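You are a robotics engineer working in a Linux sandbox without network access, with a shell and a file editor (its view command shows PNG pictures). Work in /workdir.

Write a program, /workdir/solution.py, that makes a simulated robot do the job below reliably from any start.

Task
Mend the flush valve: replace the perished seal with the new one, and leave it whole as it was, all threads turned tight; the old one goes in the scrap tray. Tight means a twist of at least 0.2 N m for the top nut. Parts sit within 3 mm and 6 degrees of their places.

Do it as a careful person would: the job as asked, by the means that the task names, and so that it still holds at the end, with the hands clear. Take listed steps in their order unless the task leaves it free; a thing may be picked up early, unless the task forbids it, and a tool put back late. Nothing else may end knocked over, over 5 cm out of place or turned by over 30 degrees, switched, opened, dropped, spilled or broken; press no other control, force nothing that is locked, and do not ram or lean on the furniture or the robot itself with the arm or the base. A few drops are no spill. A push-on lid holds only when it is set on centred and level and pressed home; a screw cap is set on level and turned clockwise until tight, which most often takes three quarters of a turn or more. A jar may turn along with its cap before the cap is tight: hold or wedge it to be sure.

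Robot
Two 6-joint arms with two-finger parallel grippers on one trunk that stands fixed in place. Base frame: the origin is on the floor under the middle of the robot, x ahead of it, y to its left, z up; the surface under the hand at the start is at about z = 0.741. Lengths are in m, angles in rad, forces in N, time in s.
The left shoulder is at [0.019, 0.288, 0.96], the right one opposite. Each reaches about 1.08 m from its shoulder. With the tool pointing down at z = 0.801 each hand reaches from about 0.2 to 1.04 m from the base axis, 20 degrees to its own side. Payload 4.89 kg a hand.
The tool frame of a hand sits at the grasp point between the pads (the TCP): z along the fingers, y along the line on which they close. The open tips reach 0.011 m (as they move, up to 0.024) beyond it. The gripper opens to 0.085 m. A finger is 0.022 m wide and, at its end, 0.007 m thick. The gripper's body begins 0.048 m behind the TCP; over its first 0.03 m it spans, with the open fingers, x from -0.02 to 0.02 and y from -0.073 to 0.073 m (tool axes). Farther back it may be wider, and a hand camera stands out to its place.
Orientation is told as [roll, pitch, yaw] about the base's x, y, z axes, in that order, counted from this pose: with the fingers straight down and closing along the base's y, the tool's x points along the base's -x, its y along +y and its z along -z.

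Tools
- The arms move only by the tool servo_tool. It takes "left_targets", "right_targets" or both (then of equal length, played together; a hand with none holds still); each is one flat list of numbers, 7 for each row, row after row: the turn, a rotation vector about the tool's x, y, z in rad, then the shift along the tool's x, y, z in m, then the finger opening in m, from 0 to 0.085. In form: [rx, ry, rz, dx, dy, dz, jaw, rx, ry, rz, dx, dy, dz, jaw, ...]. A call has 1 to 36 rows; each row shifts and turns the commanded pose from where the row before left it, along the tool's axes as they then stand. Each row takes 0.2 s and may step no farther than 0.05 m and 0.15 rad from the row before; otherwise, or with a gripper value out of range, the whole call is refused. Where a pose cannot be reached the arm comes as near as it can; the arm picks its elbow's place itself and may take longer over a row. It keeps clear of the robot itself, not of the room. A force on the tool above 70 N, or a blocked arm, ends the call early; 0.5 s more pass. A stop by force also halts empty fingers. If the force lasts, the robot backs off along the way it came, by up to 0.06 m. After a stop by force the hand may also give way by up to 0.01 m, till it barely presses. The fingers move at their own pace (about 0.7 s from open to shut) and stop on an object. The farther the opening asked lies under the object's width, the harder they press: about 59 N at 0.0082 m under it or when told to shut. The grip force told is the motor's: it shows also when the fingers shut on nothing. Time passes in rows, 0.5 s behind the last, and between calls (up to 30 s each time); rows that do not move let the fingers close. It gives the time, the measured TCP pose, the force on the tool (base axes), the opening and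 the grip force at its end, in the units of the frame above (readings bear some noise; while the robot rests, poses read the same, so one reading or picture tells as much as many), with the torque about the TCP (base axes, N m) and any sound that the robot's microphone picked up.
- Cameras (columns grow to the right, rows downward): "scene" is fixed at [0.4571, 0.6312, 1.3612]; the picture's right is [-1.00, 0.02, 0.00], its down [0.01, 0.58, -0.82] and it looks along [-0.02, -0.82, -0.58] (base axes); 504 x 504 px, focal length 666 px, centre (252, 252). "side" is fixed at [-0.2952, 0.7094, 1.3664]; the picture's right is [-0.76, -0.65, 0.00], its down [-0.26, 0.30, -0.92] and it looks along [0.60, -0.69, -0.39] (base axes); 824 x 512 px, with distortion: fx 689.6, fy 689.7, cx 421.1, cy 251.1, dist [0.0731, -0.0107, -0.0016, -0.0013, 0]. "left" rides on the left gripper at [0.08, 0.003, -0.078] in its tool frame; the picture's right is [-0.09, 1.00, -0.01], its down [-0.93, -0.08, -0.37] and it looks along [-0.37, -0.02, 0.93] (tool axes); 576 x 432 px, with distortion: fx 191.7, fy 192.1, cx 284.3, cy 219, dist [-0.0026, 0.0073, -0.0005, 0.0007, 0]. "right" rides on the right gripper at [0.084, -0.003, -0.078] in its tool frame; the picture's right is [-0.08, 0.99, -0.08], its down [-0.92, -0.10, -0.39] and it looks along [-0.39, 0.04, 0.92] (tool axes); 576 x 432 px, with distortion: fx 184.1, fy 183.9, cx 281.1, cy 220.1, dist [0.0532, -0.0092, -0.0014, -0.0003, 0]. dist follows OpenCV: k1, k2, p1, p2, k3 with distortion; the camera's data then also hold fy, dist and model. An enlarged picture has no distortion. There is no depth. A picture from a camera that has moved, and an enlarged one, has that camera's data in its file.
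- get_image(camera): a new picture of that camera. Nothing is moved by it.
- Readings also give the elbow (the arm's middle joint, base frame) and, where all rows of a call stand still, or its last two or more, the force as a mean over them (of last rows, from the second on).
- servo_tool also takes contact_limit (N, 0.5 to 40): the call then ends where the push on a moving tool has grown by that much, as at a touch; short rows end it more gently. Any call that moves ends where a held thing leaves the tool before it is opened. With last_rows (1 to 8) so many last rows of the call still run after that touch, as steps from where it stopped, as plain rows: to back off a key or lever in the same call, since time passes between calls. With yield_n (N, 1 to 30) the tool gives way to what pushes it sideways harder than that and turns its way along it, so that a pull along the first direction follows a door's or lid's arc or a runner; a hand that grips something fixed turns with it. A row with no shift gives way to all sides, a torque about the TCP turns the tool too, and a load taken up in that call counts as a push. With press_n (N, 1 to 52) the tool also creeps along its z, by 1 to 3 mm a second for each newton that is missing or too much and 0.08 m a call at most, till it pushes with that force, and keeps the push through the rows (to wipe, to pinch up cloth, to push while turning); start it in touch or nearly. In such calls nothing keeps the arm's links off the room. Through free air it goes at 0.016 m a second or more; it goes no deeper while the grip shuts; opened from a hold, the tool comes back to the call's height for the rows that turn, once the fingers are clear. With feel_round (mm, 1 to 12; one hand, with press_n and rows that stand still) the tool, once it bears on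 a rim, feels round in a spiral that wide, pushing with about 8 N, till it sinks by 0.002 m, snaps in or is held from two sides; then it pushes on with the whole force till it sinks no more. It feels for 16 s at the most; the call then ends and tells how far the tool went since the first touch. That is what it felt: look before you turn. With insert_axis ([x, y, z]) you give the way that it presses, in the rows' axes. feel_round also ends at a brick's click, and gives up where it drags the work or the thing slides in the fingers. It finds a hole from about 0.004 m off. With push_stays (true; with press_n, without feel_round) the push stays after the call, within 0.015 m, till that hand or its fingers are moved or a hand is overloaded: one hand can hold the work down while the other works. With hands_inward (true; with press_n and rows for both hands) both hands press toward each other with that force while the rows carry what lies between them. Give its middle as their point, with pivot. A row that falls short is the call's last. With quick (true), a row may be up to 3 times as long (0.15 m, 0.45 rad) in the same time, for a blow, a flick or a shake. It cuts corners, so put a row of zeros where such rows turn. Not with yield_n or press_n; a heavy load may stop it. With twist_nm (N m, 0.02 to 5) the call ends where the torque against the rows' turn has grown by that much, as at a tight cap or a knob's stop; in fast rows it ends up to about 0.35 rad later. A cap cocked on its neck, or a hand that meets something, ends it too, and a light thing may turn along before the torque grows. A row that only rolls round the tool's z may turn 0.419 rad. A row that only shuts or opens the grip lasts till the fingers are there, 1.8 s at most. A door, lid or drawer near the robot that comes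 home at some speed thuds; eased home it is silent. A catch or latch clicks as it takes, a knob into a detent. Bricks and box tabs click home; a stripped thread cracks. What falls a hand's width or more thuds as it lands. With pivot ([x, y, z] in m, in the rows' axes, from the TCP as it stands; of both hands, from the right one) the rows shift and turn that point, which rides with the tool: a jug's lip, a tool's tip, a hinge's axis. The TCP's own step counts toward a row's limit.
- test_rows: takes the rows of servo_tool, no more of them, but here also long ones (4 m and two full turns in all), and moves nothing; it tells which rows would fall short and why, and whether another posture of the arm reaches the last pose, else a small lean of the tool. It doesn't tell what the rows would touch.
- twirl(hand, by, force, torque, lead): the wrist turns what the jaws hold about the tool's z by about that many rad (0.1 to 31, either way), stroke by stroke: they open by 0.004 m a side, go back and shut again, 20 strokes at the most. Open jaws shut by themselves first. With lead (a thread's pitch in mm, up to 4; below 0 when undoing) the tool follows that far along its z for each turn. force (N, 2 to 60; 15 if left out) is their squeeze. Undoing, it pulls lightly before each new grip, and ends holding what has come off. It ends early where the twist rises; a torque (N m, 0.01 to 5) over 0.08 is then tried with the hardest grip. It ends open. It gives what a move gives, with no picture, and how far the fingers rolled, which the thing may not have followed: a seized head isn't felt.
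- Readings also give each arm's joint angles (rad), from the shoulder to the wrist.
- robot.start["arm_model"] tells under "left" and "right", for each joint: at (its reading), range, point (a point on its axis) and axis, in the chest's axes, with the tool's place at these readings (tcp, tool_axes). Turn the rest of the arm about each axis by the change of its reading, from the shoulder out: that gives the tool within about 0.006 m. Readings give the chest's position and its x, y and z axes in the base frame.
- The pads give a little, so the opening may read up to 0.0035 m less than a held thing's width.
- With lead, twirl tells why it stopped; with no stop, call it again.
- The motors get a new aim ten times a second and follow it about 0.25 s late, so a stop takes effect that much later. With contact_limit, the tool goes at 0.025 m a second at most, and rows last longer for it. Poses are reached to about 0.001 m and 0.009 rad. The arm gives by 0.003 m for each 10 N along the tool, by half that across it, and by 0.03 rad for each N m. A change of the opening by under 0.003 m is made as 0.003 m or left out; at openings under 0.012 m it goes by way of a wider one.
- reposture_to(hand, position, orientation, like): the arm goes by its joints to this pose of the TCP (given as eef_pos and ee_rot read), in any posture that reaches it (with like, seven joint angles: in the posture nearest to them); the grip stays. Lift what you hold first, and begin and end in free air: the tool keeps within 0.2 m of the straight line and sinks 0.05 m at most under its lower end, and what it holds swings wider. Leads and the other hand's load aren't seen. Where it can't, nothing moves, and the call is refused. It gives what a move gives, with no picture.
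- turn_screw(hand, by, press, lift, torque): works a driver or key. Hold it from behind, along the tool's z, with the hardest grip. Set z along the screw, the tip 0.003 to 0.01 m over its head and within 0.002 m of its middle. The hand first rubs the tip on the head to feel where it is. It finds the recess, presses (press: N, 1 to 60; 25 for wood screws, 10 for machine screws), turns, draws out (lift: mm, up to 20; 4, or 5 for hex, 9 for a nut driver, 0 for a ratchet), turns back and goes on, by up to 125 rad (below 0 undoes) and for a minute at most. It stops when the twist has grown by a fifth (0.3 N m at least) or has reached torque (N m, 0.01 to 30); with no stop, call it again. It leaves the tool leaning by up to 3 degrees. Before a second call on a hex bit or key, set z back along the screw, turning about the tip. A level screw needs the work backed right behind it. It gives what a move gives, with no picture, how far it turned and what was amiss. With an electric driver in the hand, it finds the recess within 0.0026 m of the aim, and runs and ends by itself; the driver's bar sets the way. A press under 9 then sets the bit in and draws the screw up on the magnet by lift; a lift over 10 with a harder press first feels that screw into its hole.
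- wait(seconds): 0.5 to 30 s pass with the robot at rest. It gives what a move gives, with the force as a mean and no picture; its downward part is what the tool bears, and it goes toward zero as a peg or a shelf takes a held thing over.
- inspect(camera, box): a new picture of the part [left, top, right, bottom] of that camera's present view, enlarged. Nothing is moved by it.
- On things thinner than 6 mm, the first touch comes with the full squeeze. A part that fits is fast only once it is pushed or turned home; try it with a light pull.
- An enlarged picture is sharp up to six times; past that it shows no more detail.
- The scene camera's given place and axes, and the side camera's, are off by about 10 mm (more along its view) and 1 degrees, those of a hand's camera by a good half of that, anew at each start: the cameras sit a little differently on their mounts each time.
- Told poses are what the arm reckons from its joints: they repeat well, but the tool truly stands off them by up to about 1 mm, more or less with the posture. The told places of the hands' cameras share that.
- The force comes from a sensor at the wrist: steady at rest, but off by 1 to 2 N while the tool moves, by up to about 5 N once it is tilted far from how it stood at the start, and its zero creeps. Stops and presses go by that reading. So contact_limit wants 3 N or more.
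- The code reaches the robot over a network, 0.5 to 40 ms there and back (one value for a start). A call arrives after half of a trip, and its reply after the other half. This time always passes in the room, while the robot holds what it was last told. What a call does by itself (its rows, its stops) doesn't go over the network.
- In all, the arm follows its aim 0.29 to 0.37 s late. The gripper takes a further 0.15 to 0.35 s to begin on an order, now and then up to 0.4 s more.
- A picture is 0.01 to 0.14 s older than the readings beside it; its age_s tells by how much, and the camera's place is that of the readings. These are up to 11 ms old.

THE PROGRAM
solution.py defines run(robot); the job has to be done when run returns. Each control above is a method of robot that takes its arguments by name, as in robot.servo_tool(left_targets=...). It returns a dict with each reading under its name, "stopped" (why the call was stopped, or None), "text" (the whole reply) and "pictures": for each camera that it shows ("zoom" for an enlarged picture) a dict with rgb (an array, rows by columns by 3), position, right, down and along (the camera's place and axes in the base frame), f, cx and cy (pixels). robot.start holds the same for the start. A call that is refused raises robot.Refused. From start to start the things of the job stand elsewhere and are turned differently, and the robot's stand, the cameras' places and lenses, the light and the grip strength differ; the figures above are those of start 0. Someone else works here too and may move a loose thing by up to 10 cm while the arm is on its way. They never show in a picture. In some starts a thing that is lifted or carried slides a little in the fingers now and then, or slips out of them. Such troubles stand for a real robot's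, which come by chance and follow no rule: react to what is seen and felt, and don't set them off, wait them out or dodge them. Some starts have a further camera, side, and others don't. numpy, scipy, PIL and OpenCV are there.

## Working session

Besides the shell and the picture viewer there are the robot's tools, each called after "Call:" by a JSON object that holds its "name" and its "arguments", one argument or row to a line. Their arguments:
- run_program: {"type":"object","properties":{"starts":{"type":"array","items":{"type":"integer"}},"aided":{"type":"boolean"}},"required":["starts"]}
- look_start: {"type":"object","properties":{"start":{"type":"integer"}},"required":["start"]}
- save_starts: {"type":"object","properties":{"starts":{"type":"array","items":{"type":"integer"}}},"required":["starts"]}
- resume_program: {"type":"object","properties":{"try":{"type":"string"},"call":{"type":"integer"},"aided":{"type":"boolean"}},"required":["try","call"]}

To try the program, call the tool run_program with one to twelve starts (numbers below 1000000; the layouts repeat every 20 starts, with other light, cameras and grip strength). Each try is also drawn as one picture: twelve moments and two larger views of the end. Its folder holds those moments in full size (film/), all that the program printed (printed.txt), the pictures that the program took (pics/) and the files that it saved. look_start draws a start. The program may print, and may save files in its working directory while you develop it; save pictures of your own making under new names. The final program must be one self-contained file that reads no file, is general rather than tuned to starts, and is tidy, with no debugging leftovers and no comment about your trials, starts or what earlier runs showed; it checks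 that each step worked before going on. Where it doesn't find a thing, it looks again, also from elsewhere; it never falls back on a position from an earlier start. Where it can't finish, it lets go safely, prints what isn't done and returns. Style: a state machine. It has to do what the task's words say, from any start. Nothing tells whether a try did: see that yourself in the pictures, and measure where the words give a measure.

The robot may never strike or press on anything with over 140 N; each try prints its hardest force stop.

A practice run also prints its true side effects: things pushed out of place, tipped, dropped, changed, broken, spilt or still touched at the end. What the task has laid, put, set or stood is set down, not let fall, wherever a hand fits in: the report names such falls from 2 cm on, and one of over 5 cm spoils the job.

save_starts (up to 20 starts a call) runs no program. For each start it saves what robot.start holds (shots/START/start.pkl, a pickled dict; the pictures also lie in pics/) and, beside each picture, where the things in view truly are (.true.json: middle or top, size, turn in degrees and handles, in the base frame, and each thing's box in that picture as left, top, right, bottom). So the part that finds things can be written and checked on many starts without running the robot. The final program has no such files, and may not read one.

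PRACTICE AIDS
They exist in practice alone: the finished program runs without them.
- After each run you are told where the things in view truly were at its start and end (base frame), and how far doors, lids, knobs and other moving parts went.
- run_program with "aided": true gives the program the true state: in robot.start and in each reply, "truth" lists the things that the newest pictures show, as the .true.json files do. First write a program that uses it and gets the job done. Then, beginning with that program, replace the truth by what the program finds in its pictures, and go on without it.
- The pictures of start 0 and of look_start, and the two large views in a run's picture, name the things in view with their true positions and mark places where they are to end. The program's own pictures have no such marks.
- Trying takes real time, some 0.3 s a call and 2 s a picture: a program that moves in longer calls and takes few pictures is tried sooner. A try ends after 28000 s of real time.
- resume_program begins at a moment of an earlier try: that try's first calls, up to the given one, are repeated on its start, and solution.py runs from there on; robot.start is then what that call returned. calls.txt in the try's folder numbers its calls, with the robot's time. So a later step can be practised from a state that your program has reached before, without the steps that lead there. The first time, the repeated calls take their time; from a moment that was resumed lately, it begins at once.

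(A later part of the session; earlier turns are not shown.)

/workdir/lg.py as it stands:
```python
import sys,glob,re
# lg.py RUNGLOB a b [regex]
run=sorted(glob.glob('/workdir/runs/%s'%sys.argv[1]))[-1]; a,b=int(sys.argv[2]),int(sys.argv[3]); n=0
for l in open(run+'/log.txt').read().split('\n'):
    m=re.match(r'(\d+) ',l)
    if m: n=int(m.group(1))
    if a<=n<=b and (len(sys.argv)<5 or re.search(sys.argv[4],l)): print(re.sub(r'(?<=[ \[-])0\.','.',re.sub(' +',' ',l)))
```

```bash
cd /workdir; python lg.py 013_start0 0 112 | cut -c1-200
```

```text
== find_valve t0 real 0
1 pic left
 match <genexpr> plate sup .64 d[-.0 -.1 -.2] tilt .0 ERR[-4.3 -5.6 -27.9] ttilt 0
 match <genexpr> plate sup .64 d[-.0 -.1 -.2] tilt .0 ERR[-4.3 -5.6 -28.0] ttilt 0
 match <genexpr> plate sup .66 d[-.0 -.2 -.3] tilt .0 ERR[-4.3 -5.7 -28.1] ttilt 0
 match <genexpr> plate sup .65 d[-.0 -.2 -.3] tilt .0 ERR[-4.3 -5.6 -28.0] ttilt 0
 match <genexpr> plate sup .81 d[.2 1.4 2.5] tilt .0 ERR[-4.1 -4.1 -25.2] ttilt 0
 match <genexpr> plate sup .80 d[.2 1.3 2.3] tilt .0 ERR[-4.1 -4.2 -25.5] ttilt 0
 match <genexpr> plate sup .69 d[-.0 -.3 -.5] tilt .0 ERR[-4.3 -5.8 -28.3] ttilt 0
 match <genexpr> plate sup .68 d[-.0 -.2 -.4] tilt .0 ERR[-4.3 -5.7 -28.1] ttilt 0
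 match <genexpr> plate sup .66 d[-.1 -.4 -.7] tilt .0 ERR[-4.3 -5.9 -28.4] ttilt 0
 match <genexpr> plate sup .64 d[-.0 -.1 -.1] tilt .0 ERR[-4.3 -5.6 -27.9] ttilt 0
 match <genexpr> plate sup .63 d[-.0 -.1 -.2] tilt .0 ERR[-4.3 -5.6 -28.0] ttilt 0
 match <genexpr> plate sup .66 d[-.0 -.2 -.3] tilt .0 ERR[-4.3 -5.7 -28.1] ttilt 0
 match <genexpr> plate sup .65 d[-.0 -.1 -.2] tilt .0 ERR[-4.3 -5.6 -28.0] ttilt 0
 match <genexpr> plate sup .81 d[.2 1.4 2.6] tilt .0 ERR[-4.1 -4.1 -25.2] ttilt 0
 match <genexpr> plate sup .80 d[.2 1.3 2.4] tilt .0 ERR[-4.1 -4.2 -25.4] ttilt 0
 match <genexpr> plate sup .68 d[-.0 -.2 -.4] tilt .0 ERR[-4.3 -5.7 -28.2] ttilt 0
 match <genexpr> plate sup .68 d[-.0 -.2 -.3] tilt .0 ERR[-4.3 -5.7 -28.1] ttilt 0
 match <genexpr> plate sup .66 d[-.1 -.4 -.6] tilt .0 ERR[-4.3 -5.9 -28.4] ttilt 0
 match <genexpr> plate sup .64 d[-.0 -.1 -.1] tilt .0 ERR[-4.3 -5.6 -28.0] ttilt 0
 match <genexpr> plate sup .64 d[-.0 -.1 -.1] tilt .0 ERR[-4.3 -5.6 -28.0] ttilt 0
 match <genexpr> plate sup .66 d[-.0 -.1 -.3] tilt .0 ERR[-4.3 -5.7 -28.1] ttilt 0
 match <genexpr> plate sup .65 d[-.0 -.1 -.2] tilt .0 ERR[-4.3 -5.6 -28.0] ttilt 0
 match <genexpr> plate sup .81 d[.2 1.5 2.6] tilt .0 ERR[-4.1 -4.1 -25.2] ttilt 0
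 match <genexpr> plate sup .80 d[.2 1.3 2.4] tilt .0 ERR[-4.1 -4.2 -25.5] ttilt 0
 match <genexpr> plate sup .68 d[-.0 -.2 -.3] tilt .0 ERR[-4.3 -5.7 -28.2] ttilt 0
 match <genexpr> plate sup .68 d[-.0 -.2 -.3] tilt .0 ERR[-4.3 -5.7 -28.1] ttilt 0
 match <genexpr> plate sup .66 d[-.0 -.3 -.6] tilt .0 ERR[-4.3 -5.9 -28.4] ttilt 0
 see_valve [439.2 -68.4 723.9]
== measure_valve t0 real 2
2 l make_room/stand_by t3 [338.0 242.5 1022.8] F[-.4 1.1 -.4] M0.00 g85.1 
4 r sightings_of/travel t6 [343.6 -171.0 963.7] F[-1.7 1.2 -.8] M-.19 g85.1 
5 pic right
 match <genexpr> plate sup .32 d[3.2 3.6 -1.8] tilt .0 ERR[-15.4 -10.7 -1.9] ttilt 0
 match <genexpr> plate sup .30 d[3.3 3.7 -1.8] tilt .0 ERR[-15.4 -10.7 -1.9] ttilt 0
 match <genexpr> plate sup .30 d[1.4 1.6 -.8] tilt .0 ERR[-17.2 -12.7 -.9] ttilt 0
 match <genexpr> plate sup .29 d[3.6 4.1 -2.0] tilt .0 ERR[-15.0 -10.3 -2.1] ttilt 0
 match <genexpr> plate sup .34 d[.3 .3 -.2] tilt .0 ERR[-18.4 -14.0 -.2] ttilt 0
 match <genexpr> plate sup .36 d[.1 .2 -.1] tilt .0 ERR[-18.5 -14.2 -.1] ttilt 0
 match <genexpr> plate sup .31 d[2.9 3.3 -1.6] tilt .0 ERR[-15.8 -11.1 -1.7] ttilt 0
 match <genexpr> plate sup .29 d[.6 .7 -.3] tilt .0 ERR[-18.0 -13.7 -.4] ttilt 0
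 match <genexpr> plate sup .30 d[3.2 3.6 -1.8] tilt .0 ERR[-15.4 -10.7 -1.9] ttilt 0
 match <genexpr> plate sup .63 d[2.3 2.6 -1.3] tilt .0 ERR[15.7 15.8 -19.0] ttilt 0
 match <genexpr> plate sup .65 d[2.3 2.6 -1.3] tilt .0 ERR[15.7 15.7 -19.0] ttilt 0
 match <genexpr> plate sup .61 d[2.2 2.4 -1.2] tilt .0 ERR[15.6 15.6 -19.0] ttilt 0
 match <genexpr> plate sup .64 d[2.4 2.7 -1.3] tilt .0 ERR[15.8 15.8 -19.1] ttilt 0
 match <genexpr> plate sup .83 d[1.4 1.6 -.8] tilt .0 ERR[14.8 14.7 -18.5] ttilt 0
 match <genexpr> plate sup .81 d[1.3 1.4 -.7] tilt .0 ERR[14.7 14.6 -18.5] ttilt 0
 match <genexpr> plate sup .54 d[2.0 2.2 -1.1] tilt .0 ERR[15.4 15.4 -18.9] ttilt 0
 match <genexpr> plate sup .63 d[2.3 2.6 -1.3] tilt .0 ERR[15.7 15.8 -19.0] ttilt 0
 match <genexpr> plate sup .65 d[2.3 2.6 -1.3] tilt .0 ERR[15.7 15.8 -19.0] ttilt 0
 match <genexpr> plate sup .60 d[-.1 -.1 .1] tilt .0 ERR[14.2 14.0 -16.8] ttilt 0
 match <genexpr> plate sup .61 d[.1 .1 -.0] tilt .0 ERR[14.4 14.2 -16.9] ttilt 0
 match <genexpr> plate sup .63 d[-.1 -.1 .1] tilt .0 ERR[14.2 14.0 -16.8] ttilt 0
 match <genexpr> plate sup .59 d[.2 .3 -.1] tilt .0 ERR[14.5 14.4 -17.0] ttilt 0
 match <genexpr> plate sup .72 d[-.4 -.5 .2] tilt .0 ERR[13.9 13.7 -16.6] ttilt 0
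 match <genexpr> plate sup .79 d[-1.0 -1.1 .6] tilt .0 ERR[13.3 13.0 -16.3] ttilt 0
 match <genexpr> plate sup .65 d[-.3 -.3 .2] tilt .0 ERR[14.0 13.8 -16.7] ttilt 0
 match <genexpr> plate sup .60 d[.1 .1 -.0] tilt .0 ERR[14.3 14.2 -16.9] ttilt 0
 match <genexpr> plate sup .61 d[.0 .0 -.0] tilt .0 ERR[14.3 14.1 -16.8] ttilt 0
 see_valve [457.4 -49.8 731.1]
7 r sightings_of/travel t8 [415.5 -72.2 952.7] F[-1.2 1.3 -.6] M-.13 g85.1 
8 pic right
 match <genexpr> plate sup .60 d[2.5 1.3 -2.2] tilt .0 ERR[10.2 4.4 -19.0] ttilt 0
 match <genexpr> plate sup .60 d[2.6 1.4 -2.2] tilt .0 ERR[10.3 4.5 -19.1] ttilt 0
 match <genexpr> plate sup .61 d[2.6 1.4 -2.2] tilt .0 ERR[10.3 4.5 -19.1] ttilt 0
 match <genexpr> plate sup .58 d[2.5 1.3 -2.1] tilt .0 ERR[10.1 4.4 -18.9] ttilt 0
 match <genexpr> plate sup .76 d[1.4 .7 -1.2] tilt .0 ERR[9.0 3.8 -18.0] ttilt 0
 match <genexpr> plate sup .80 d[1.7 .9 -1.4] tilt .0 ERR[9.3 4.0 -18.2] ttilt 0
 match <genexpr> plate sup .59 d[2.6 1.4 -2.2] tilt .0 ERR[10.3 4.5 -19.1] ttilt 0
 match <genexpr> plate sup .60 d[2.5 1.3 -2.1] tilt .0 ERR[10.2 4.4 -19.0] ttilt 0
 match <genexpr> plate sup .60 d[2.5 1.3 -2.1] tilt .0 ERR[10.2 4.4 -19.0] ttilt 0
 match <genexpr> plate sup .59 d[.0 .0 -.0] tilt .0 ERR[9.8 4.4 -17.9] ttilt 0
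 match <genexpr> plate sup .58 d[.1 .0 -.1] tilt .0 ERR[9.9 4.4 -18.0] ttilt 0
 match <genexpr> plate sup .58 d[.1 .0 -.1] tilt .0 ERR[9.9 4.4 -18.0] ttilt 0
 match <genexpr> plate sup .63 d[-.1 -.1 .1] tilt .0 ERR[9.7 4.3 -17.8] ttilt 0
 match <genexpr> plate sup .76 d[-1.2 -.6 1.0] tilt .0 ERR[8.6 3.8 -16.9] ttilt 0
 match <genexpr> plate sup .76 d[-.7 -.4 .6] tilt .0 ERR[9.0 4.0 -17.3] ttilt 0
 match <genexpr> plate sup .59 d[.2 .1 -.2] tilt .0 ERR[10.0 4.5 -18.1] ttilt 0
 match <genexpr> plate sup .59 d[-.0 -.0 .0] tilt .0 ERR[9.7 4.3 -17.9] ttilt 0
 match <genexpr> plate sup .59 d[-.0 -.0 .0] tilt .0 ERR[9.8 4.4 -17.9] ttilt 0
 match <genexpr> plate sup .59 d[.0 .0 -.0] tilt .0 ERR[9.8 4.4 -17.9] ttilt 0
 match <genexpr> plate sup .58 d[.1 .0 -.1] tilt .0 ERR[9.9 4.4 -18.0] ttilt 0
 match <genexpr> plate sup .58 d[.1 .1 -.1] tilt .0 ERR[9.9 4.4 -18.0] ttilt 0
 match <genexpr> plate sup .63 d[-.1 -.1 .1] tilt .0 ERR[9.7 4.3 -17.8] ttilt 0
 match <genexpr> plate sup .76 d[-1.2 -.6 1.0] tilt .0 ERR[8.6 3.8 -16.9] ttilt 0
 match <genexpr> plate sup .76 d[-.8 -.4 .6] tilt .0 ERR[9.0 4.0 -17.3] ttilt 0
 match <genexpr> plate sup .59 d[.2 .1 -.2] tilt .0 ERR[10.0 4.5 -18.1] ttilt 0
 match <genexpr> plate sup .59 d[-.1 -.0 .0] tilt .0 ERR[9.7 4.3 -17.9] ttilt 0
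 match <genexpr> plate sup .59 d[-.0 -.0 .0] tilt .0 ERR[9.8 4.4 -17.9] ttilt 0
 see_valve [452.3 -60.3 731.1]
10 r sightings_of/travel t12 [440.0 -87.8 953.1] F[-.6 .2 -.5] M-.10 g85.1 
11 pic right
 match <genexpr> plate sup .57 d[.3 5.4 -4.2] tilt .0 ERR[.8 10.2 -19.5] ttilt 0
 match <genexpr> plate sup .59 d[.3 5.4 -4.2] tilt .0 ERR[.8 10.2 -19.4] ttilt 0
 match <genexpr> plate sup .58 d[.3 5.4 -4.2] tilt .0 ERR[.8 10.2 -19.4] ttilt 0
 match <genexpr> plate sup .59 d[.3 5.2 -4.1] tilt .0 ERR[.8 10.1 -19.3] ttilt 0
 match <genexpr> plate sup .79 d[.3 5.1 -4.0] tilt .0 ERR[.8 9.9 -19.2] ttilt 0
 match <genexpr> plate sup .75 d[.3 5.3 -4.2] tilt .0 ERR[.8 10.2 -19.4] ttilt 0
 match <genexpr> plate sup .59 d[.3 5.5 -4.3] tilt .0 ERR[.8 10.4 -19.6] ttilt 0
 match <genexpr> plate sup .61 d[.3 5.3 -4.2] tilt .0 ERR[.8 10.2 -19.4] ttilt 0
 match <genexpr> plate sup .62 d[.3 5.4 -4.2] tilt .0 ERR[.8 10.2 -19.4] ttilt 0
 match <genexpr> plate sup .57 d[.0 .1 -.1] tilt .0 ERR[.7 10.0 -18.4] ttilt 0
 match <genexpr> plate sup .60 d[-.0 -.1 .1] tilt .0 ERR[.7 9.8 -18.2] ttilt 0
 match <genexpr> plate sup .58 d[.0 .1 -.1] tilt .0 ERR[.7 10.0 -18.4] ttilt 0
 match <genexpr> plate sup .62 d[-.0 -.4 .3] tilt .0 ERR[.6 9.5 -18.0] ttilt 0
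 match <genexpr> plate sup .91 d[-.0 -.4 .3] tilt .0 ERR[.6 9.5 -18.0] ttilt 0
 match <genexpr> plate sup .87 d[-.0 -.2 .1] tilt .0 ERR[.7 9.7 -18.2] ttilt 0
 match <genexpr> plate sup .58 d[.0 .2 -.2] tilt .0 ERR[.7 10.1 -18.5] ttilt 0
 match <genexpr> plate sup .59 d[-.0 -.0 .0] tilt .0 ERR[.7 9.9 -18.3] ttilt 0
 match <genexpr> plate sup .58 d[.0 .2 -.2] tilt .0 ERR[.7 10.1 -18.5] ttilt 0
 match <genexpr> plate sup .56 d[.0 .1 -.0] tilt .0 ERR[.7 10.0 -18.4] ttilt 0
 match <genexpr> plate sup .60 d[-.0 -.1 .1] tilt .0 ERR[.7 9.8 -18.2] ttilt 0
 match <genexpr> plate sup .58 d[.0 .1 -.1] tilt .0 ERR[.7 10.0 -18.4] ttilt 0
 match <genexpr> plate sup .62 d[-.0 -.4 .3] tilt .0 ERR[.6 9.5 -18.0] ttilt 0
 match <genexpr> plate sup .90 d[-.0 -.4 .3] tilt .0 ERR[.6 9.5 -18.0] ttilt 0
 match <genexpr> plate sup .88 d[-.0 -.2 .2] tilt .0 ERR[.7 9.7 -18.2] ttilt 0
 match <genexpr> plate sup .58 d[.0 .2 -.2] tilt .0 ERR[.7 10.1 -18.5] ttilt 0
 match <genexpr> plate sup .62 d[-.0 -.1 .1] tilt .0 ERR[.7 9.8 -18.2] ttilt 0
 match <genexpr> plate sup .58 d[.0 .2 -.2] tilt .0 ERR[.7 10.1 -18.5] ttilt 0
 see_valve [443.7 -54.1 730.8]
13 r sightings_of/travel t15 [457.4 -83.5 953.2] F[.1 -.0 .0] M-.02 g85.1 
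14 pic right
 match <genexpr> plate sup .49 d[-.8 1.2 -2.2] tilt .0 ERR[-3.4 4.7 -24.1] ttilt 0
 match <genexpr> plate sup .56 d[-.1 .1 -.2] tilt .0 ERR[-2.7 3.7 -22.1] ttilt 0
 match <genexpr> plate sup .53 d[.0 -.0 .1] tilt .0 ERR[-2.6 3.5 -21.9] ttilt 0
 match <genexpr> plate sup .61 d[-.1 .1 -.2] tilt .0 ERR[-2.7 3.7 -22.1] ttilt 0
 match <genexpr> plate sup .71 d[.4 -.7 1.2] tilt .0 ERR[-2.2 2.9 -20.7] ttilt 0
 match <genexpr> plate sup .75 d[.3 -.4 .7] tilt .0 ERR[-2.4 3.2 -21.2] ttilt 0
 match <genexpr> plate sup .60 d[-.0 .0 -.0] tilt .0 ERR[-2.6 3.6 -21.9] ttilt 0
 match <genexpr> plate sup .55 d[-.0 .1 -.1] tilt .0 ERR[-2.7 3.6 -22.0] ttilt 0
 match <genexpr> plate sup .57 d[-.0 .0 -.0] tilt .0 ERR[-2.6 3.6 -22.0] ttilt 0
 match <genexpr> plate sup .50 d[-.8 1.2 -2.2] tilt .0 ERR[-3.4 4.8 -24.1] ttilt 0
 match <genexpr> plate sup .56 d[-.0 .1 -.1] tilt .0 ERR[-2.7 3.7 -22.1] ttilt 0
 match <genexpr> plate sup .54 d[.0 -.0 .0] tilt .0 ERR[-2.6 3.6 -21.9] ttilt 0
 match <genexpr> plate sup .62 d[-.0 .1 -.1] tilt .0 ERR[-2.7 3.7 -22.1] ttilt 0
 match <genexpr> plate sup .71 d[.4 -.7 1.3] tilt .0 ERR[-2.2 2.9 -20.7] ttilt 0
 match <genexpr> plate sup .75 d[.3 -.4 .8] tilt .0 ERR[-2.4 3.2 -21.2] ttilt 0
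 match <genexpr> plate sup .61 d[.0 -.0 .0] tilt .0 ERR[-2.6 3.6 -21.9] ttilt 0
 match <genexpr> plate sup .56 d[-.0 .1 -.1] tilt .0 ERR[-2.7 3.7 -22.1] ttilt 0
 match <genexpr> plate sup .56 d[-.0 .0 -.0] tilt .0 ERR[-2.6 3.6 -22.0] ttilt 0
 match <genexpr> plate sup .49 d[-.7 1.1 -2.1] tilt .0 ERR[-3.4 4.8 -24.1] ttilt 0
 match <genexpr> plate sup .49 d[-.8 1.2 -2.2] tilt .0 ERR[-3.4 4.8 -24.2] ttilt 0
 match <genexpr> plate sup .54 d[.0 -.0 .0] tilt .0 ERR[-2.6 3.6 -22.0] ttilt 0
 match <genexpr> plate sup .61 d[-.1 .1 -.1] tilt .0 ERR[-2.7 3.7 -22.2] ttilt 0
 match <genexpr> plate sup .71 d[.5 -.7 1.3] tilt .0 ERR[-2.2 2.9 -20.7] ttilt 0
 match <genexpr> plate sup .75 d[.3 -.5 .8] tilt .0 ERR[-2.4 3.2 -21.2] ttilt 0
 match <genexpr> plate sup .61 d[.0 -.0 .1] tilt .0 ERR[-2.6 3.6 -22.0] ttilt 0
 match <genexpr> plate sup .56 d[-.0 .0 -.0] tilt .0 ERR[-2.7 3.6 -22.1] ttilt 0
 match <genexpr> plate sup .56 d[.0 -.0 .0] tilt .0 ERR[-2.7 3.6 -22.0] ttilt 0
 see_valve [441.3 -60.7 727.6]
16 r sightings_of/travel t21 [418.9 -38.6 953.0] F[.1 .2 -.0] M-.01 g85.1 
17 pic right
 match <genexpr> plate sup .58 d[.0 -.0 -.1] tilt .0 ERR[4.5 -4.9 -21.5] ttilt 0
 match <genexpr> plate sup .60 d[.0 -.0 -.1] tilt .0 ERR[4.5 -4.9 -21.5] ttilt 0
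 match <genexpr> plate sup .59 d[.1 -.0 -.1] tilt .0 ERR[4.5 -4.9 -21.5] ttilt 0
 match <genexpr> plate sup .60 d[.1 -.0 -.1] tilt .0 ERR[4.5 -5.0 -21.5] ttilt 0
 match <genexpr> plate sup .71 d[-.6 .5 1.0] tilt .0 ERR[3.9 -4.4 -20.4] ttilt 0
 match <genexpr> plate sup .69 d[-.5 .4 .9] tilt .0 ERR[4.0 -4.5 -20.6] ttilt 0
 match <genexpr> plate sup .56 d[.1 -.1 -.2] tilt .0 ERR[4.6 -5.0 -21.6] ttilt 0
 match <genexpr> plate sup .57 d[.0 -.0 -.1] tilt .0 ERR[4.5 -4.9 -21.5] ttilt 0
 match <genexpr> plate sup .60 d[.1 -.0 -.1] tilt .0 ERR[4.5 -4.9 -21.5] ttilt 0
 match <genexpr> plate sup .58 d[.0 -.0 -.1] tilt .0 ERR[4.5 -4.9 -21.5] ttilt 0
 match <genexpr> plate sup .60 d[.0 -.0 -.1] tilt .0 ERR[4.5 -4.9 -21.5] ttilt 0
 match <genexpr> plate sup .59 d[.1 -.0 -.1] tilt .0 ERR[4.5 -4.9 -21.5] ttilt 0
 match <genexpr> plate sup .60 d[.1 -.0 -.1] tilt .0 ERR[4.5 -4.9 -21.5] ttilt 0
 match <genexpr> plate sup .72 d[-.6 .5 1.0] tilt .0 ERR[3.9 -4.4 -20.4] ttilt 0
 match <genexpr> plate sup .69 d[-.5 .4 .8] tilt .0 ERR[4.0 -4.5 -20.6] ttilt 0
 match <genexpr> plate sup .57 d[.1 -.1 -.2] tilt .0 ERR[4.6 -5.0 -21.6] ttilt 0
 match <genexpr> plate sup .57 d[.0 -.0 -.1] tilt .0 ERR[4.5 -4.9 -21.5] ttilt 0
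 match <genexpr> plate sup .59 d[.0 -.0 -.1] tilt .0 ERR[4.5 -4.9 -21.5] ttilt 0
 match <genexpr> plate sup .58 d[.0 -.0 -.1] tilt .0 ERR[4.5 -4.9 -21.5] ttilt 0
 match <genexpr> plate sup .60 d[.0 -.0 -.1] tilt .0 ERR[4.5 -4.9 -21.5] ttilt 0
 match <genexpr> plate sup .59 d[.0 -.0 -.1] tilt .0 ERR[4.5 -4.9 -21.5] ttilt 0
 match <genexpr> plate sup .60 d[.0 -.0 -.1] tilt .0 ERR[4.5 -5.0 -21.5] ttilt 0
 match <genexpr> plate sup .71 d[-.6 .5 1.1] tilt .0 ERR[3.9 -4.4 -20.4] ttilt 0
 match <genexpr> plate sup .69 d[-.5 .4 .9] tilt .0 ERR[4.0 -4.5 -20.6] ttilt 0
 match <genexpr> plate sup .57 d[.1 -.1 -.2] tilt .0 ERR[4.6 -5.0 -21.6] ttilt 0
 match <genexpr> plate sup .57 d[.0 -.0 -.0] tilt .0 ERR[4.5 -4.9 -21.5] ttilt 0
 match <genexpr> plate sup .59 d[.0 -.0 -.1] tilt .0 ERR[4.5 -4.9 -21.5] ttilt 0
 see_valve [446.3 -68.7 728.4]
18 r make_room/stand_by t25 [343.2 -357.9 1024.4] F[-1.0 .5 -.4] M-.09 g85.1 
20 l sightings_of/travel t27 [340.2 55.1 963.5] F[-.6 .9 .3] M-.05 g85.1 
21 pic left
 match <genexpr> plate sup .67 d[2.8 -3.1 -1.5] tilt .0 ERR[18.3 -9.0 -11.8] ttilt 0
 match <genexpr> plate sup .66 d[2.8 -3.1 -1.4] tilt .0 ERR[18.2 -8.9 -11.8] ttilt 0
 match <genexpr> plate sup .68 d[2.8 -3.1 -1.4] tilt .0 ERR[18.2 -8.9 -11.8] ttilt 0
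 match <genexpr> plate sup .61 d[2.8 -3.1 -1.5] tilt .0 ERR[18.3 -9.0 -11.8] ttilt 0
 match <genexpr> plate sup .83 d[1.8 -2.0 -.9] tilt .0 ERR[17.2 -7.8 -11.3] ttilt 0
 match <genexpr> plate sup .82 d[1.8 -2.0 -.9] tilt .0 ERR[17.3 -7.9 -11.3] ttilt 0
 match <genexpr> plate sup .69 d[2.8 -3.1 -1.5] tilt .0 ERR[18.2 -8.9 -11.8] ttilt 0
 match <genexpr> plate sup .69 d[2.9 -3.2 -1.5] tilt .0 ERR[18.3 -9.0 -11.8] ttilt 0
 match <genexpr> plate sup .71 d[2.8 -3.1 -1.4] tilt .0 ERR[18.2 -8.9 -11.8] ttilt 0
 match <genexpr> plate sup .65 d[-.0 .0 .0] tilt .0 ERR[17.2 -7.9 -10.4] ttilt 0
 match <genexpr> plate sup .64 d[.1 -.1 -.0] tilt .0 ERR[17.3 -7.9 -10.4] ttilt 0
< truncated lines 198-264 >
...RR[9.7 -8.6 -11.1] ttilt 0
 match <genexpr> plate sup .60 d[-.0 .1 .0] tilt .0 ERR[9.7 -8.6 -11.1] ttilt 0
 match <genexpr> plate sup .62 d[-.0 .0 .0] tilt .0 ERR[9.7 -8.6 -11.1] ttilt 0
 match <genexpr> plate sup .61 d[.0 -.1 -.0] tilt .0 ERR[9.7 -8.7 -11.1] ttilt 0
 match <genexpr> plate sup .64 d[-.0 .1 .0] tilt .0 ERR[9.7 -8.6 -11.1] ttilt 0
 match <genexpr> plate sup .80 d[-.2 1.3 .9] tilt .0 ERR[9.5 -7.4 -10.2] ttilt 0
 match <genexpr> plate sup .82 d[-.2 1.2 .8] tilt .0 ERR[9.5 -7.5 -10.3] ttilt 0
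 match <genexpr> plate sup .62 d[-.0 .1 .1] tilt .0 ERR[9.7 -8.6 -11.0] ttilt 0
 match <genexpr> plate sup .63 d[-.0 .0 .0] tilt .0 ERR[9.7 -8.7 -11.1] ttilt 0
 match <genexpr> plate sup .65 d[-.0 .0 .0] tilt .0 ERR[9.7 -8.6 -11.1] ttilt 0
 see_valve [452.5 -71.9 738.6]
29 l sightings_of/travel t36 [455.9 -30.8 953.4] F[-.1 .4 .3] M0.02 g85.1 
30 pic left
 match <genexpr> plate sup .61 d[-.0 -.1 -.1] tilt .0 ERR[3.8 -11.6 -14.6] ttilt 0
 match <genexpr> plate sup .60 d[-.0 -.1 -.1] tilt .0 ERR[3.8 -11.6 -14.6] ttilt 0
 match <genexpr> plate sup .61 d[-.0 -.1 -.1] tilt .0 ERR[3.8 -11.6 -14.6] ttilt 0
 match <genexpr> plate sup .59 d[-.1 -.3 -.4] tilt .0 ERR[3.7 -11.8 -14.9] ttilt 0
 match <genexpr> plate sup .82 d[.4 .9 1.3] tilt .0 ERR[4.2 -10.7 -13.2] ttilt 0
 match <genexpr> plate sup .83 d[.4 .9 1.3] tilt .0 ERR[4.2 -10.7 -13.2] ttilt 0
 match <genexpr> plate sup .61 d[.1 .1 .2] tilt .0 ERR[3.9 -11.4 -14.3] ttilt 0
 match <genexpr> plate sup .61 d[-.0 -.0 -.1] tilt .0 ERR[3.8 -11.6 -14.5] ttilt 0
 match <genexpr> plate sup .61 d[-.0 -.1 -.1] tilt .0 ERR[3.8 -11.6 -14.6] ttilt 0
 match <genexpr> plate sup .60 d[-.0 -.1 -.1] tilt .0 ERR[3.8 -11.6 -14.6] ttilt 0
 match <genexpr> plate sup .60 d[-.0 -.1 -.1] tilt .0 ERR[3.8 -11.6 -14.6] ttilt 0
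 match <genexpr> plate sup .61 d[-.0 -.1 -.1] tilt .0 ERR[3.8 -11.6 -14.6] ttilt 0
 match <genexpr> plate sup .60 d[-.1 -.2 -.3] tilt .0 ERR[3.7 -11.7 -14.8] ttilt 0
 match <genexpr> plate sup .82 d[.4 .9 1.3] tilt .0 ERR[4.2 -10.7 -13.2] ttilt 0
 match <genexpr> plate sup .83 d[.4 .9 1.3] tilt .0 ERR[4.2 -10.7 -13.2] ttilt 0
 match <genexpr> plate sup .63 d[-.0 -.0 -.1] tilt .0 ERR[3.8 -11.6 -14.6] ttilt 0
 match <genexpr> plate sup .61 d[-.0 -.0 -.0] tilt .0 ERR[3.8 -11.6 -14.5] ttilt 0
 match <genexpr> plate sup .61 d[-.0 -.1 -.1] tilt .0 ERR[3.8 -11.6 -14.6] ttilt 0
 match <genexpr> plate sup .61 d[-.0 -.1 -.1] tilt .0 ERR[3.8 -11.6 -14.6] ttilt 0
 match <genexpr> plate sup .60 d[-.0 -.1 -.1] tilt .0 ERR[3.8 -11.6 -14.6] ttilt 0
 match <genexpr> plate sup .61 d[-.0 -.1 -.1] tilt .0 ERR[3.8 -11.6 -14.6] ttilt 0
 match <genexpr> plate sup .60 d[-.1 -.2 -.4] tilt .0 ERR[3.7 -11.8 -14.9] ttilt 0
 match <genexpr> plate sup .82 d[.4 .9 1.3] tilt .0 ERR[4.2 -10.7 -13.2] ttilt 0
 match <genexpr> plate sup .83 d[.4 .9 1.3] tilt .0 ERR[4.2 -10.7 -13.2] ttilt 0
 match <genexpr> plate sup .63 d[-.0 -.0 -.1] tilt .0 ERR[3.8 -11.6 -14.6] ttilt 0
 match <genexpr> plate sup .61 d[.0 .0 .0] tilt .0 ERR[3.8 -11.6 -14.5] ttilt 0
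 match <genexpr> plate sup .61 d[-.0 -.1 -.1] tilt .0 ERR[3.8 -11.6 -14.6] ttilt 0
 see_valve [447.1 -75.0 735.1]
32 l sightings_of/travel t42 [417.9 -76.4 953.3] F[.0 .4 .2] M0.02 g85.1 
33 pic left
 match <genexpr> plate sup .62 d[.0 .0 -.0] tilt .0 ERR[-.9 10.1 -14.6] ttilt 0
 match <genexpr> plate sup .59 d[.1 .1 -.2] tilt .0 ERR[-.9 10.2 -14.8] ttilt 0
 match <genexpr> plate sup .61 d[.1 .1 -.2] tilt .0 ERR[-.9 10.2 -14.7] ttilt 0
 match <genexpr> plate sup .63 d[.0 .0 -.1] tilt .0 ERR[-.9 10.2 -14.7] ttilt 0
 match <genexpr> plate sup .78 d[-1.0 -.8 1.9] tilt .0 ERR[-1.9 9.3 -12.7] ttilt 0
 match <genexpr> plate sup .79 d[-.8 -.7 1.6] tilt .0 ERR[-1.8 9.5 -13.0] ttilt 0
 match <genexpr> plate sup .63 d[.1 .1 -.2] tilt .0 ERR[-.9 10.2 -14.8] ttilt 0
 match <genexpr> plate sup .62 d[.0 .0 -.0] tilt .0 ERR[-.9 10.1 -14.6] ttilt 0
 match <genexpr> plate sup .62 d[.0 .0 -.1] tilt .0 ERR[-.9 10.2 -14.6] ttilt 0
 match <genexpr> plate sup .62 d[.0 .0 -.0] tilt .0 ERR[-.9 10.1 -14.6] ttilt 0
 match <genexpr> plate sup .60 d[.1 .1 -.2] tilt .0 ERR[-.9 10.2 -14.8] ttilt 0
 match <genexpr> plate sup .60 d[.1 .1 -.1] tilt .0 ERR[-.9 10.2 -14.7] ttilt 0
 match <genexpr> plate sup .62 d[.0 .0 -.1] tilt .0 ERR[-.9 10.2 -14.7] ttilt 0
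 match <genexpr> plate sup .78 d[-1.0 -.8 1.9] tilt .0 ERR[-1.9 9.3 -12.7] ttilt 0
 match <genexpr> plate sup .79 d[-.9 -.7 1.7] tilt .0 ERR[-1.8 9.4 -12.9] ttilt 0
 match <genexpr> plate sup .62 d[.1 .1 -.2] tilt .0 ERR[-.8 10.2 -14.8] ttilt 0
 match <genexpr> plate sup .62 d[.0 .0 -.0] tilt .0 ERR[-.9 10.1 -14.6] ttilt 0
 match <genexpr> plate sup .61 d[.0 .0 -.1] tilt .0 ERR[-.9 10.2 -14.6] ttilt 0
 match <genexpr> plate sup .62 d[-.0 -.0 .0] tilt .0 ERR[-.9 10.1 -14.6] ttilt 0
 match <genexpr> plate sup .60 d[.1 .1 -.1] tilt .0 ERR[-.9 10.2 -14.8] ttilt 0
 match <genexpr> plate sup .61 d[.1 .1 -.1] tilt .0 ERR[-.9 10.2 -14.7] ttilt 0
 match <genexpr> plate sup .63 d[.0 .0 -.1] tilt .0 ERR[-.9 10.2 -14.7] ttilt 0
 match <genexpr> plate sup .78 d[-1.0 -.8 1.9] tilt .0 ERR[-1.9 9.3 -12.7] ttilt 0
 match <genexpr> plate sup .79 d[-.9 -.7 1.7] tilt .0 ERR[-1.8 9.4 -12.9] ttilt 0
 match <genexpr> plate sup .63 d[.1 .1 -.2] tilt .0 ERR[-.9 10.2 -14.8] ttilt 0
 match <genexpr> plate sup .61 d[.0 .0 -.0] tilt .0 ERR[-.9 10.2 -14.6] ttilt 0
 match <genexpr> plate sup .62 d[.0 .0 -.0] tilt .0 ERR[-.9 10.2 -14.7] ttilt 0
 see_valve [441.2 -54.5 735.3]
 calib [442.4 -64.5 753.5] scale .9346 yaw .7 [-9.5 2.2 1.9 1.2 4.8 -6.2] ERR[-.6 -.5 .3] ttilt 0
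 calib [443.1 -64.7 752.9] scale .9346 yaw .7 [-.8 5.1 -4.0 1.2 7.4 -2.0] ERR[.1 -.7 -.2] ttilt 0
 true scale .9363636363636363
 match measure_valve nut sup .93 d[.0 .0 1.8] tilt .0 ERR[-.6 -.5 .9] ttilt 0
 pillars -44.3 -89.0
== survey_board t42 real 56
34 l survey_board/stand_by t46 [339.1 233.5 1024.1] F[-.3 .6 .3] M0.00 g85.1 
36 r lookouts/travel t48 [407.9 -297.6 982.2] F[.1 .7 -.2] M-.03 g85.1 
37 pic right
 tray ('[452.9 -250.5 753.5]', 'ERR[.9 1.5]')
38 r survey_board/stand_by t49 [347.1 -365.6 1022.3] F[-.7 .1 -.6] M-.07 g85.1 
39 pic left
41 l lookouts/travel t51 [393.4 152.7 983.5] F[.6 .2 -.1] M-.04 g85.1 
42 pic left
43 pic left
 match recognise new seal sup 1.00 d[-6.3 5.5 14.3] tilt .0 ERR[-1.9 -.0 3.6] ttilt 0
== unscrew_nut t51 real 68
45 l approach/travel t54 [442.8 -64.7 942.1] F[.2 -.2 .0] M0.00 g45.1 
46 pic left
 match recognise nut sup .94 d[.6 -.5 -.9] tilt .0 ERR[.0 -1.0 .1] ttilt 0
 match recognise nut sup .94 d[.4 -.3 .0] tilt .0 ERR[.4 -1.3 -.8] ttilt 0
47 l approach/settle t55 [443.1 -65.4 940.4] F[-.3 .1 .5] M0.00 g45.1 
48 l approach/feel t58 [443.4 -65.6 890.9] F[-.1 -.1 .6] M0.01 g45.1 
49 pic left
 match recognise nut sup .94 d[-.5 .3 1.5] tilt .0 ERR[-.0 -1.0 .7] ttilt 0
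 match recognise nut sup .97 d[1.1 -.7 .0] tilt .0 ERR[1.1 -1.7 -.8] ttilt 0
50 l approach/settle t59 [443.2 -65.4 889.9] F[.4 -.1 .6] M0.02 g45.1 
51 l approach/settle t60 [444.3 -65.9 890.8] F[.1 -.3 .3] M0.01 g45.1 
52 l let_go/set_jaw t61 [444.3 -66.2 890.6] F[-.1 .1 .4] M0.01 g40.3 
53 l regrip_nut/roll t63 [444.3 -66.2 890.7] F[.1 .0 .2] M0.02 g40.3 
54 l regrip_nut/settle t65 [442.6 -64.4 890.5] F[.2 .2 -.1] M0.01 g40.3 
55 l shut/set_jaw t66 [442.6 -64.3 890.5] F[.2 .3 .0] M0.00 g27.2 
56 l turn_nut/roll t69 [442.3 -64.3 891.5] F[-.5 .0 .2] M-.01 g27.2 {top nut [443 -64 874] y7 t0}
57 l nut_is_on/lift t71 [442.5 -64.3 893.7] F[.1 -.3 -2.6] M0.00 g27.2 {ft tube [442 -64 813] y-89 t0} {e float [442 -64 799] y-89 t0} {housing [442 -64 814] y-89 t0} {top nut [443 -64 877] y7 t0} {ed
58 l unscrew_nut/nut_is_on t72 [442.6 -64.5 891.6] F[-.7 -.5 -1.2] M0.02 g27.2 {ft tube [443 -64 811] y-89 t0} {e float [442 -64 797] y-89 t0} {housing [443 -64 812] y-89 t0} {top nut [443 -64 874] y7
59 l let_go/set_jaw t73 [442.6 -64.5 891.7] F[-.3 -.4 -.3] M0.02 g40.0 
60 l regrip_nut/roll t76 [442.6 -64.5 891.7] F[-.4 .1 .8] M-.01 g40.0 
61 l shut/set_jaw t78 [442.6 -64.5 891.7] F[-.1 .1 .7] M-.01 g27.2 
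62 l turn_nut/roll t81 [442.7 -64.3 892.6] F[-.1 -.5 .1] M-.03 g27.2 {top nut [443 -64 875] y-55 t0}
63 l nut_is_on/lift t82 [442.7 -64.3 894.9] F[-.2 .0 -2.4] M-.02 g27.2 {ft tube [443 -64 813] y-88 t0} {e float [443 -64 799] y-88 t0} {housing [443 -64 814] y-88 t0} {top nut [443 -64 877] y-55 t0} {
64 l unscrew_nut/nut_is_on t83 [442.8 -64.3 892.6] F[-.2 -.2 -.8] M0.00 g27.2 {ft tube [443 -64 811] y-88 t0} {e float [443 -64 797] y-88 t0} {housing [443 -64 812] y-88 t0} {top nut [443 -64 875] y-5
65 l let_go/set_jaw t85 [442.8 -64.3 892.6] F[-.3 .1 .1] M-.01 g40.0 
66 l regrip_nut/roll t88 [442.7 -64.3 892.6] F[.1 -.4 -.4] M0.00 g40.0 
67 l shut/set_jaw t90 [442.7 -64.2 892.7] F[-.1 -.3 .2] M0.00 g27.2 
68 l turn_nut/roll t93 [442.8 -64.1 893.6] F[.1 .1 .0] M-.02 g27.2 {top nut [443 -64 876] y-117 t0}
69 l nut_is_on/lift t94 [442.8 -64.2 896.0] F[.0 .2 -2.2] M-.01 g27.2 {ft tube [443 -64 813] y-88 t0} {e float [443 -64 799] y-88 t0} {housing [443 -64 814] y-88 t0} {top nut [443 -64 878] y-117 t0} {
70 l unscrew_nut/nut_is_on t95 [442.8 -64.2 893.6] F[-.1 -.4 -1.2] M0.01 g27.2 {ft tube [443 -64 811] y-88 t0} {e float [443 -64 797] y-88 t0} {housing [443 -64 812] y-88 t0} {top nut [443 -64 876] y-
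71 l let_go/set_jaw t97 [442.8 -64.2 893.6] F[-.2 -.3 -.1] M0.01 g40.0 
72 l regrip_nut/roll t100 [442.7 -64.1 893.6] F[-.1 -.3 .0] M0.00 g40.0 
73 l regrip_nut/settle t101 [442.7 -64.1 893.6] F[.0 -.5 -.1] M0.00 g40.0 
74 l regrip_nut/settle t102 [441.6 -64.8 893.7] F[.1 .3 .4] M0.01 g40.0 
75 l shut/set_jaw t104 [441.6 -64.7 893.7] F[-.0 .8 .6] M0.00 g27.5 
76 l turn_nut/roll t107 [441.6 -64.9 895.1] F[-.9 2.2 1.3] M-.02 g27.5 {top nut [442 -66 878] y-179 t0}
77 l nut_is_on/lift t108 [442.1 -64.6 896.9] F[-.2 .5 -2.3] M0.00 g27.5 {ft tube [443 -65 813] y-89 t1} {e float [443 -65 799] y-89 t1} {housing [443 -65 814] y-89 t1} {ed seal [443 -65 779] y-89 t1} 
78 l unscrew_nut/nut_is_on t109 [442.1 -64.4 895.1] F[.6 1.3 .8] M0.00 g27.5 {housing [443 -65 812] y-89 t1} {ed seal [443 -65 777] y-89 t1} {ve base [443 -65 813] y-89 t1}
79 l let_go/set_jaw t111 [442.1 -64.4 895.1] F[.3 .7 .7] M0.00 g40.3 {ft tube [443 -65 811] y-89 t0} {e float [443 -65 797] y-89 t0}
80 l regrip_nut/roll t114 [442.1 -64.4 895.1] F[.1 .3 .1] M0.00 g40.3 
81 l regrip_nut/settle t115 [442.1 -64.6 894.2] F[.4 .4 -.1] M0.01 g40.3 
82 l shut/set_jaw t117 [442.2 -64.7 894.2] F[.2 .2 .2] M0.01 g27.5 
83 l turn_nut/roll t120 [442.1 -64.9 895.5] F[-.3 .7 .2] M0.00 g27.5 {top nut [443 -66 878] y119 t1}
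84 l nut_is_on/lift t121 [442.2 -64.8 898.7] F[-.3 .1 -.4] M0.01 g27.5 {top nut [443 -66 881] y119 t1}
85 l nut_is_on/lift t123 [442.2 -64.8 901.7] F[-.0 -.1 -.1] M0.00 g27.5 {top nut [443 -66 884] y119 t1}
86 l nut_is_on/lift t124 [442.1 -64.3 898.4] F[.3 .5 .2] M-.01 g27.5 {top nut [443 -66 881] y119 t1}
87 l unscrew_nut/nut_is_on t125 [442.3 -64.5 895.7] F[.6 1.4 1.4] M0.01 g27.5 {top nut [443 -65 879] y119 t1}
== park_nut t125 real 307
88 l lift_off/lift t126 [442.3 -65.3 917.6] F[-.2 .3 -2.6] M-.03 g27.5 {ft tube [443 -66 833] y-90 t1} {e float [443 -66 819] y-90 t1} {housing [443 -66 834] y-89 t1} {top nut [443 -66 901] y119 t1} {
89 l park/roll t129 [442.5 -65.4 917.3] F[-.1 .7 -2.3] M0.01 g27.5 {ft tube [442 -65 833] y124 t1} {e float [442 -65 819] y124 t1} {housing [442 -65 834] y124 t1} {top nut [442 -65 900] y-30 t1} {ed s
91 l set_down/travel t131 [335.7 -190.3 886.5] F[-.4 2.0 3.6] M0.00 g26.9 stopped in row 10 (left hand): the force on the tool passed its limit at 118 N (the readings are from after the stop); the com
!! SETBACK Setback('the left hand was stopped: stopped in row 10 (left hand): the force on the tool passed its limit at 118 N (the readings are from after the stop); the commanded pose is now the meas
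== recover t131 real 341
92 r <module>/recover t133 [347.2 -365.8 1022.3] F[-.7 .3 -.4] M-.07 g85.1 stops so far: 1, the hardest at 118 N
93 l <module>/recover t134 [335.8 -190.5 886.7] F[-.5 1.6 2.8] M0.00 g26.9 stops so far: 1, the hardest at 118 N
94 r let_go/set_jaw t135 [347.2 -365.9 1022.3] F[-.6 .3 -.3] M-.05 g85.1 stops so far: 1, the hardest at 118 N
== park_nut t135 real 363
95 l lift_off/lift t137 [336.4 -189.9 916.8] F[-.0 .4 -.2] M0.00 g26.9 stops so far: 1, the hardest at 118 N {top nut [334 -188 909] y-26 t0}
96 l park/roll t138 [336.4 -189.8 916.8] F[-.1 .1 -.7] M-.03 g26.9 stops so far: 1, the hardest at 118 N {top nut [335 -188 909] y-40 t0}
98 l set_down/travel t140 [336.3 -189.5 886.7] F[-1.0 2.3 5.2] M0.03 g26.9 stopped in row 7 (left hand): the force on the tool passed its limit at 89 N (the readings are from after the stop); the comm
!! SETBACK Setback('the left hand was stopped: stopped in row 7 (left hand): the force on the tool passed its limit at 89 N (the readings are from after the stop); the commanded pose is now the measur
== recover t140 real 378
99 r <module>/recover t141 [347.2 -365.8 1022.3] F[-.6 .3 -.5] M-.04 g85.1 stops so far: 2, the hardest at 118 N
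100 l <module>/recover t143 [336.3 -189.3 886.9] F[-.1 .0 .2] M0.02 g26.9 stops so far: 2, the hardest at 118 N
101 r let_go/set_jaw t144 [347.2 -365.8 1022.3] F[-.5 .3 -.5] M-.06 g85.1 stops so far: 2, the hardest at 118 N
== park_nut t144 real 400
102 l lift_off/lift t146 [336.3 -189.3 917.7] F[.1 .1 -.4] M-.01 g26.9 stops so far: 2, the hardest at 118 N {top nut [335 -188 912] y-24 t2}
103 l park/roll t146 [336.4 -189.3 917.7] F[.1 .4 -.7] M0.00 g26.9 stops so far: 2, the hardest at 118 N {top nut [336 -188 912] y-39 t1}
105 l set_down/travel t149 [334.7 -189.1 887.0] F[-2.1 2.7 5.6] M0.02 g26.9 stopped in row 7 (left hand): the force on the tool passed its limit at 84 N (the readings are from after the stop); the com
!! SETBACK Setback('the left hand was stopped: stopped in row 7 (left hand): the force on the tool passed its limit at 84 N (the readings are from after the stop); the commanded pose is now the measur
== recover t149 real 414
106 r <module>/recover t150 [347.2 -365.8 1022.3] F[-.4 .5 -.3] M-.07 g85.1 stops so far: 3, the hardest at 118 N
107 l <module>/recover t152 [334.9 -188.2 888.0] F[-.2 .4 -.2] M0.00 g26.9 stops so far: 3, the hardest at 118 N
108 r let_go/set_jaw t153 [347.2 -365.8 1022.3] F[-.4 .5 -.3] M-.05 g85.1 stops so far: 3, the hardest at 118 N
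== park_nut t153 real 421
109 l lift_off/lift t154 [334.7 -188.3 918.4] F[-.3 .3 -.2] M-.02 g26.9 stops so far: 3, the hardest at 118 N {top nut [333 -187 913] y-24 t1}
110 l park/roll t155 [334.8 -188.3 918.3] F[-.4 .0 -.1] M-.01 g26.9 stops so far: 3, the hardest at 118 N {top nut [334 -187 913] y-39 t1}
112 l set_down/travel t157 [334.4 -187.4 886.7] F[-.5 1.0 2.9] M-.02 g26.9 stopped in row 7 (left hand): the force on the tool passed its limit at 79 N (the readings are from after the stop); the comm
!! SETBACK Setback('the left hand was stopped: stopped in row 7 (left hand): the force on the tool passed its limit at 79 N (the readings are from after the stop); the commanded pose is now the measur
== recover t157 real 432
```

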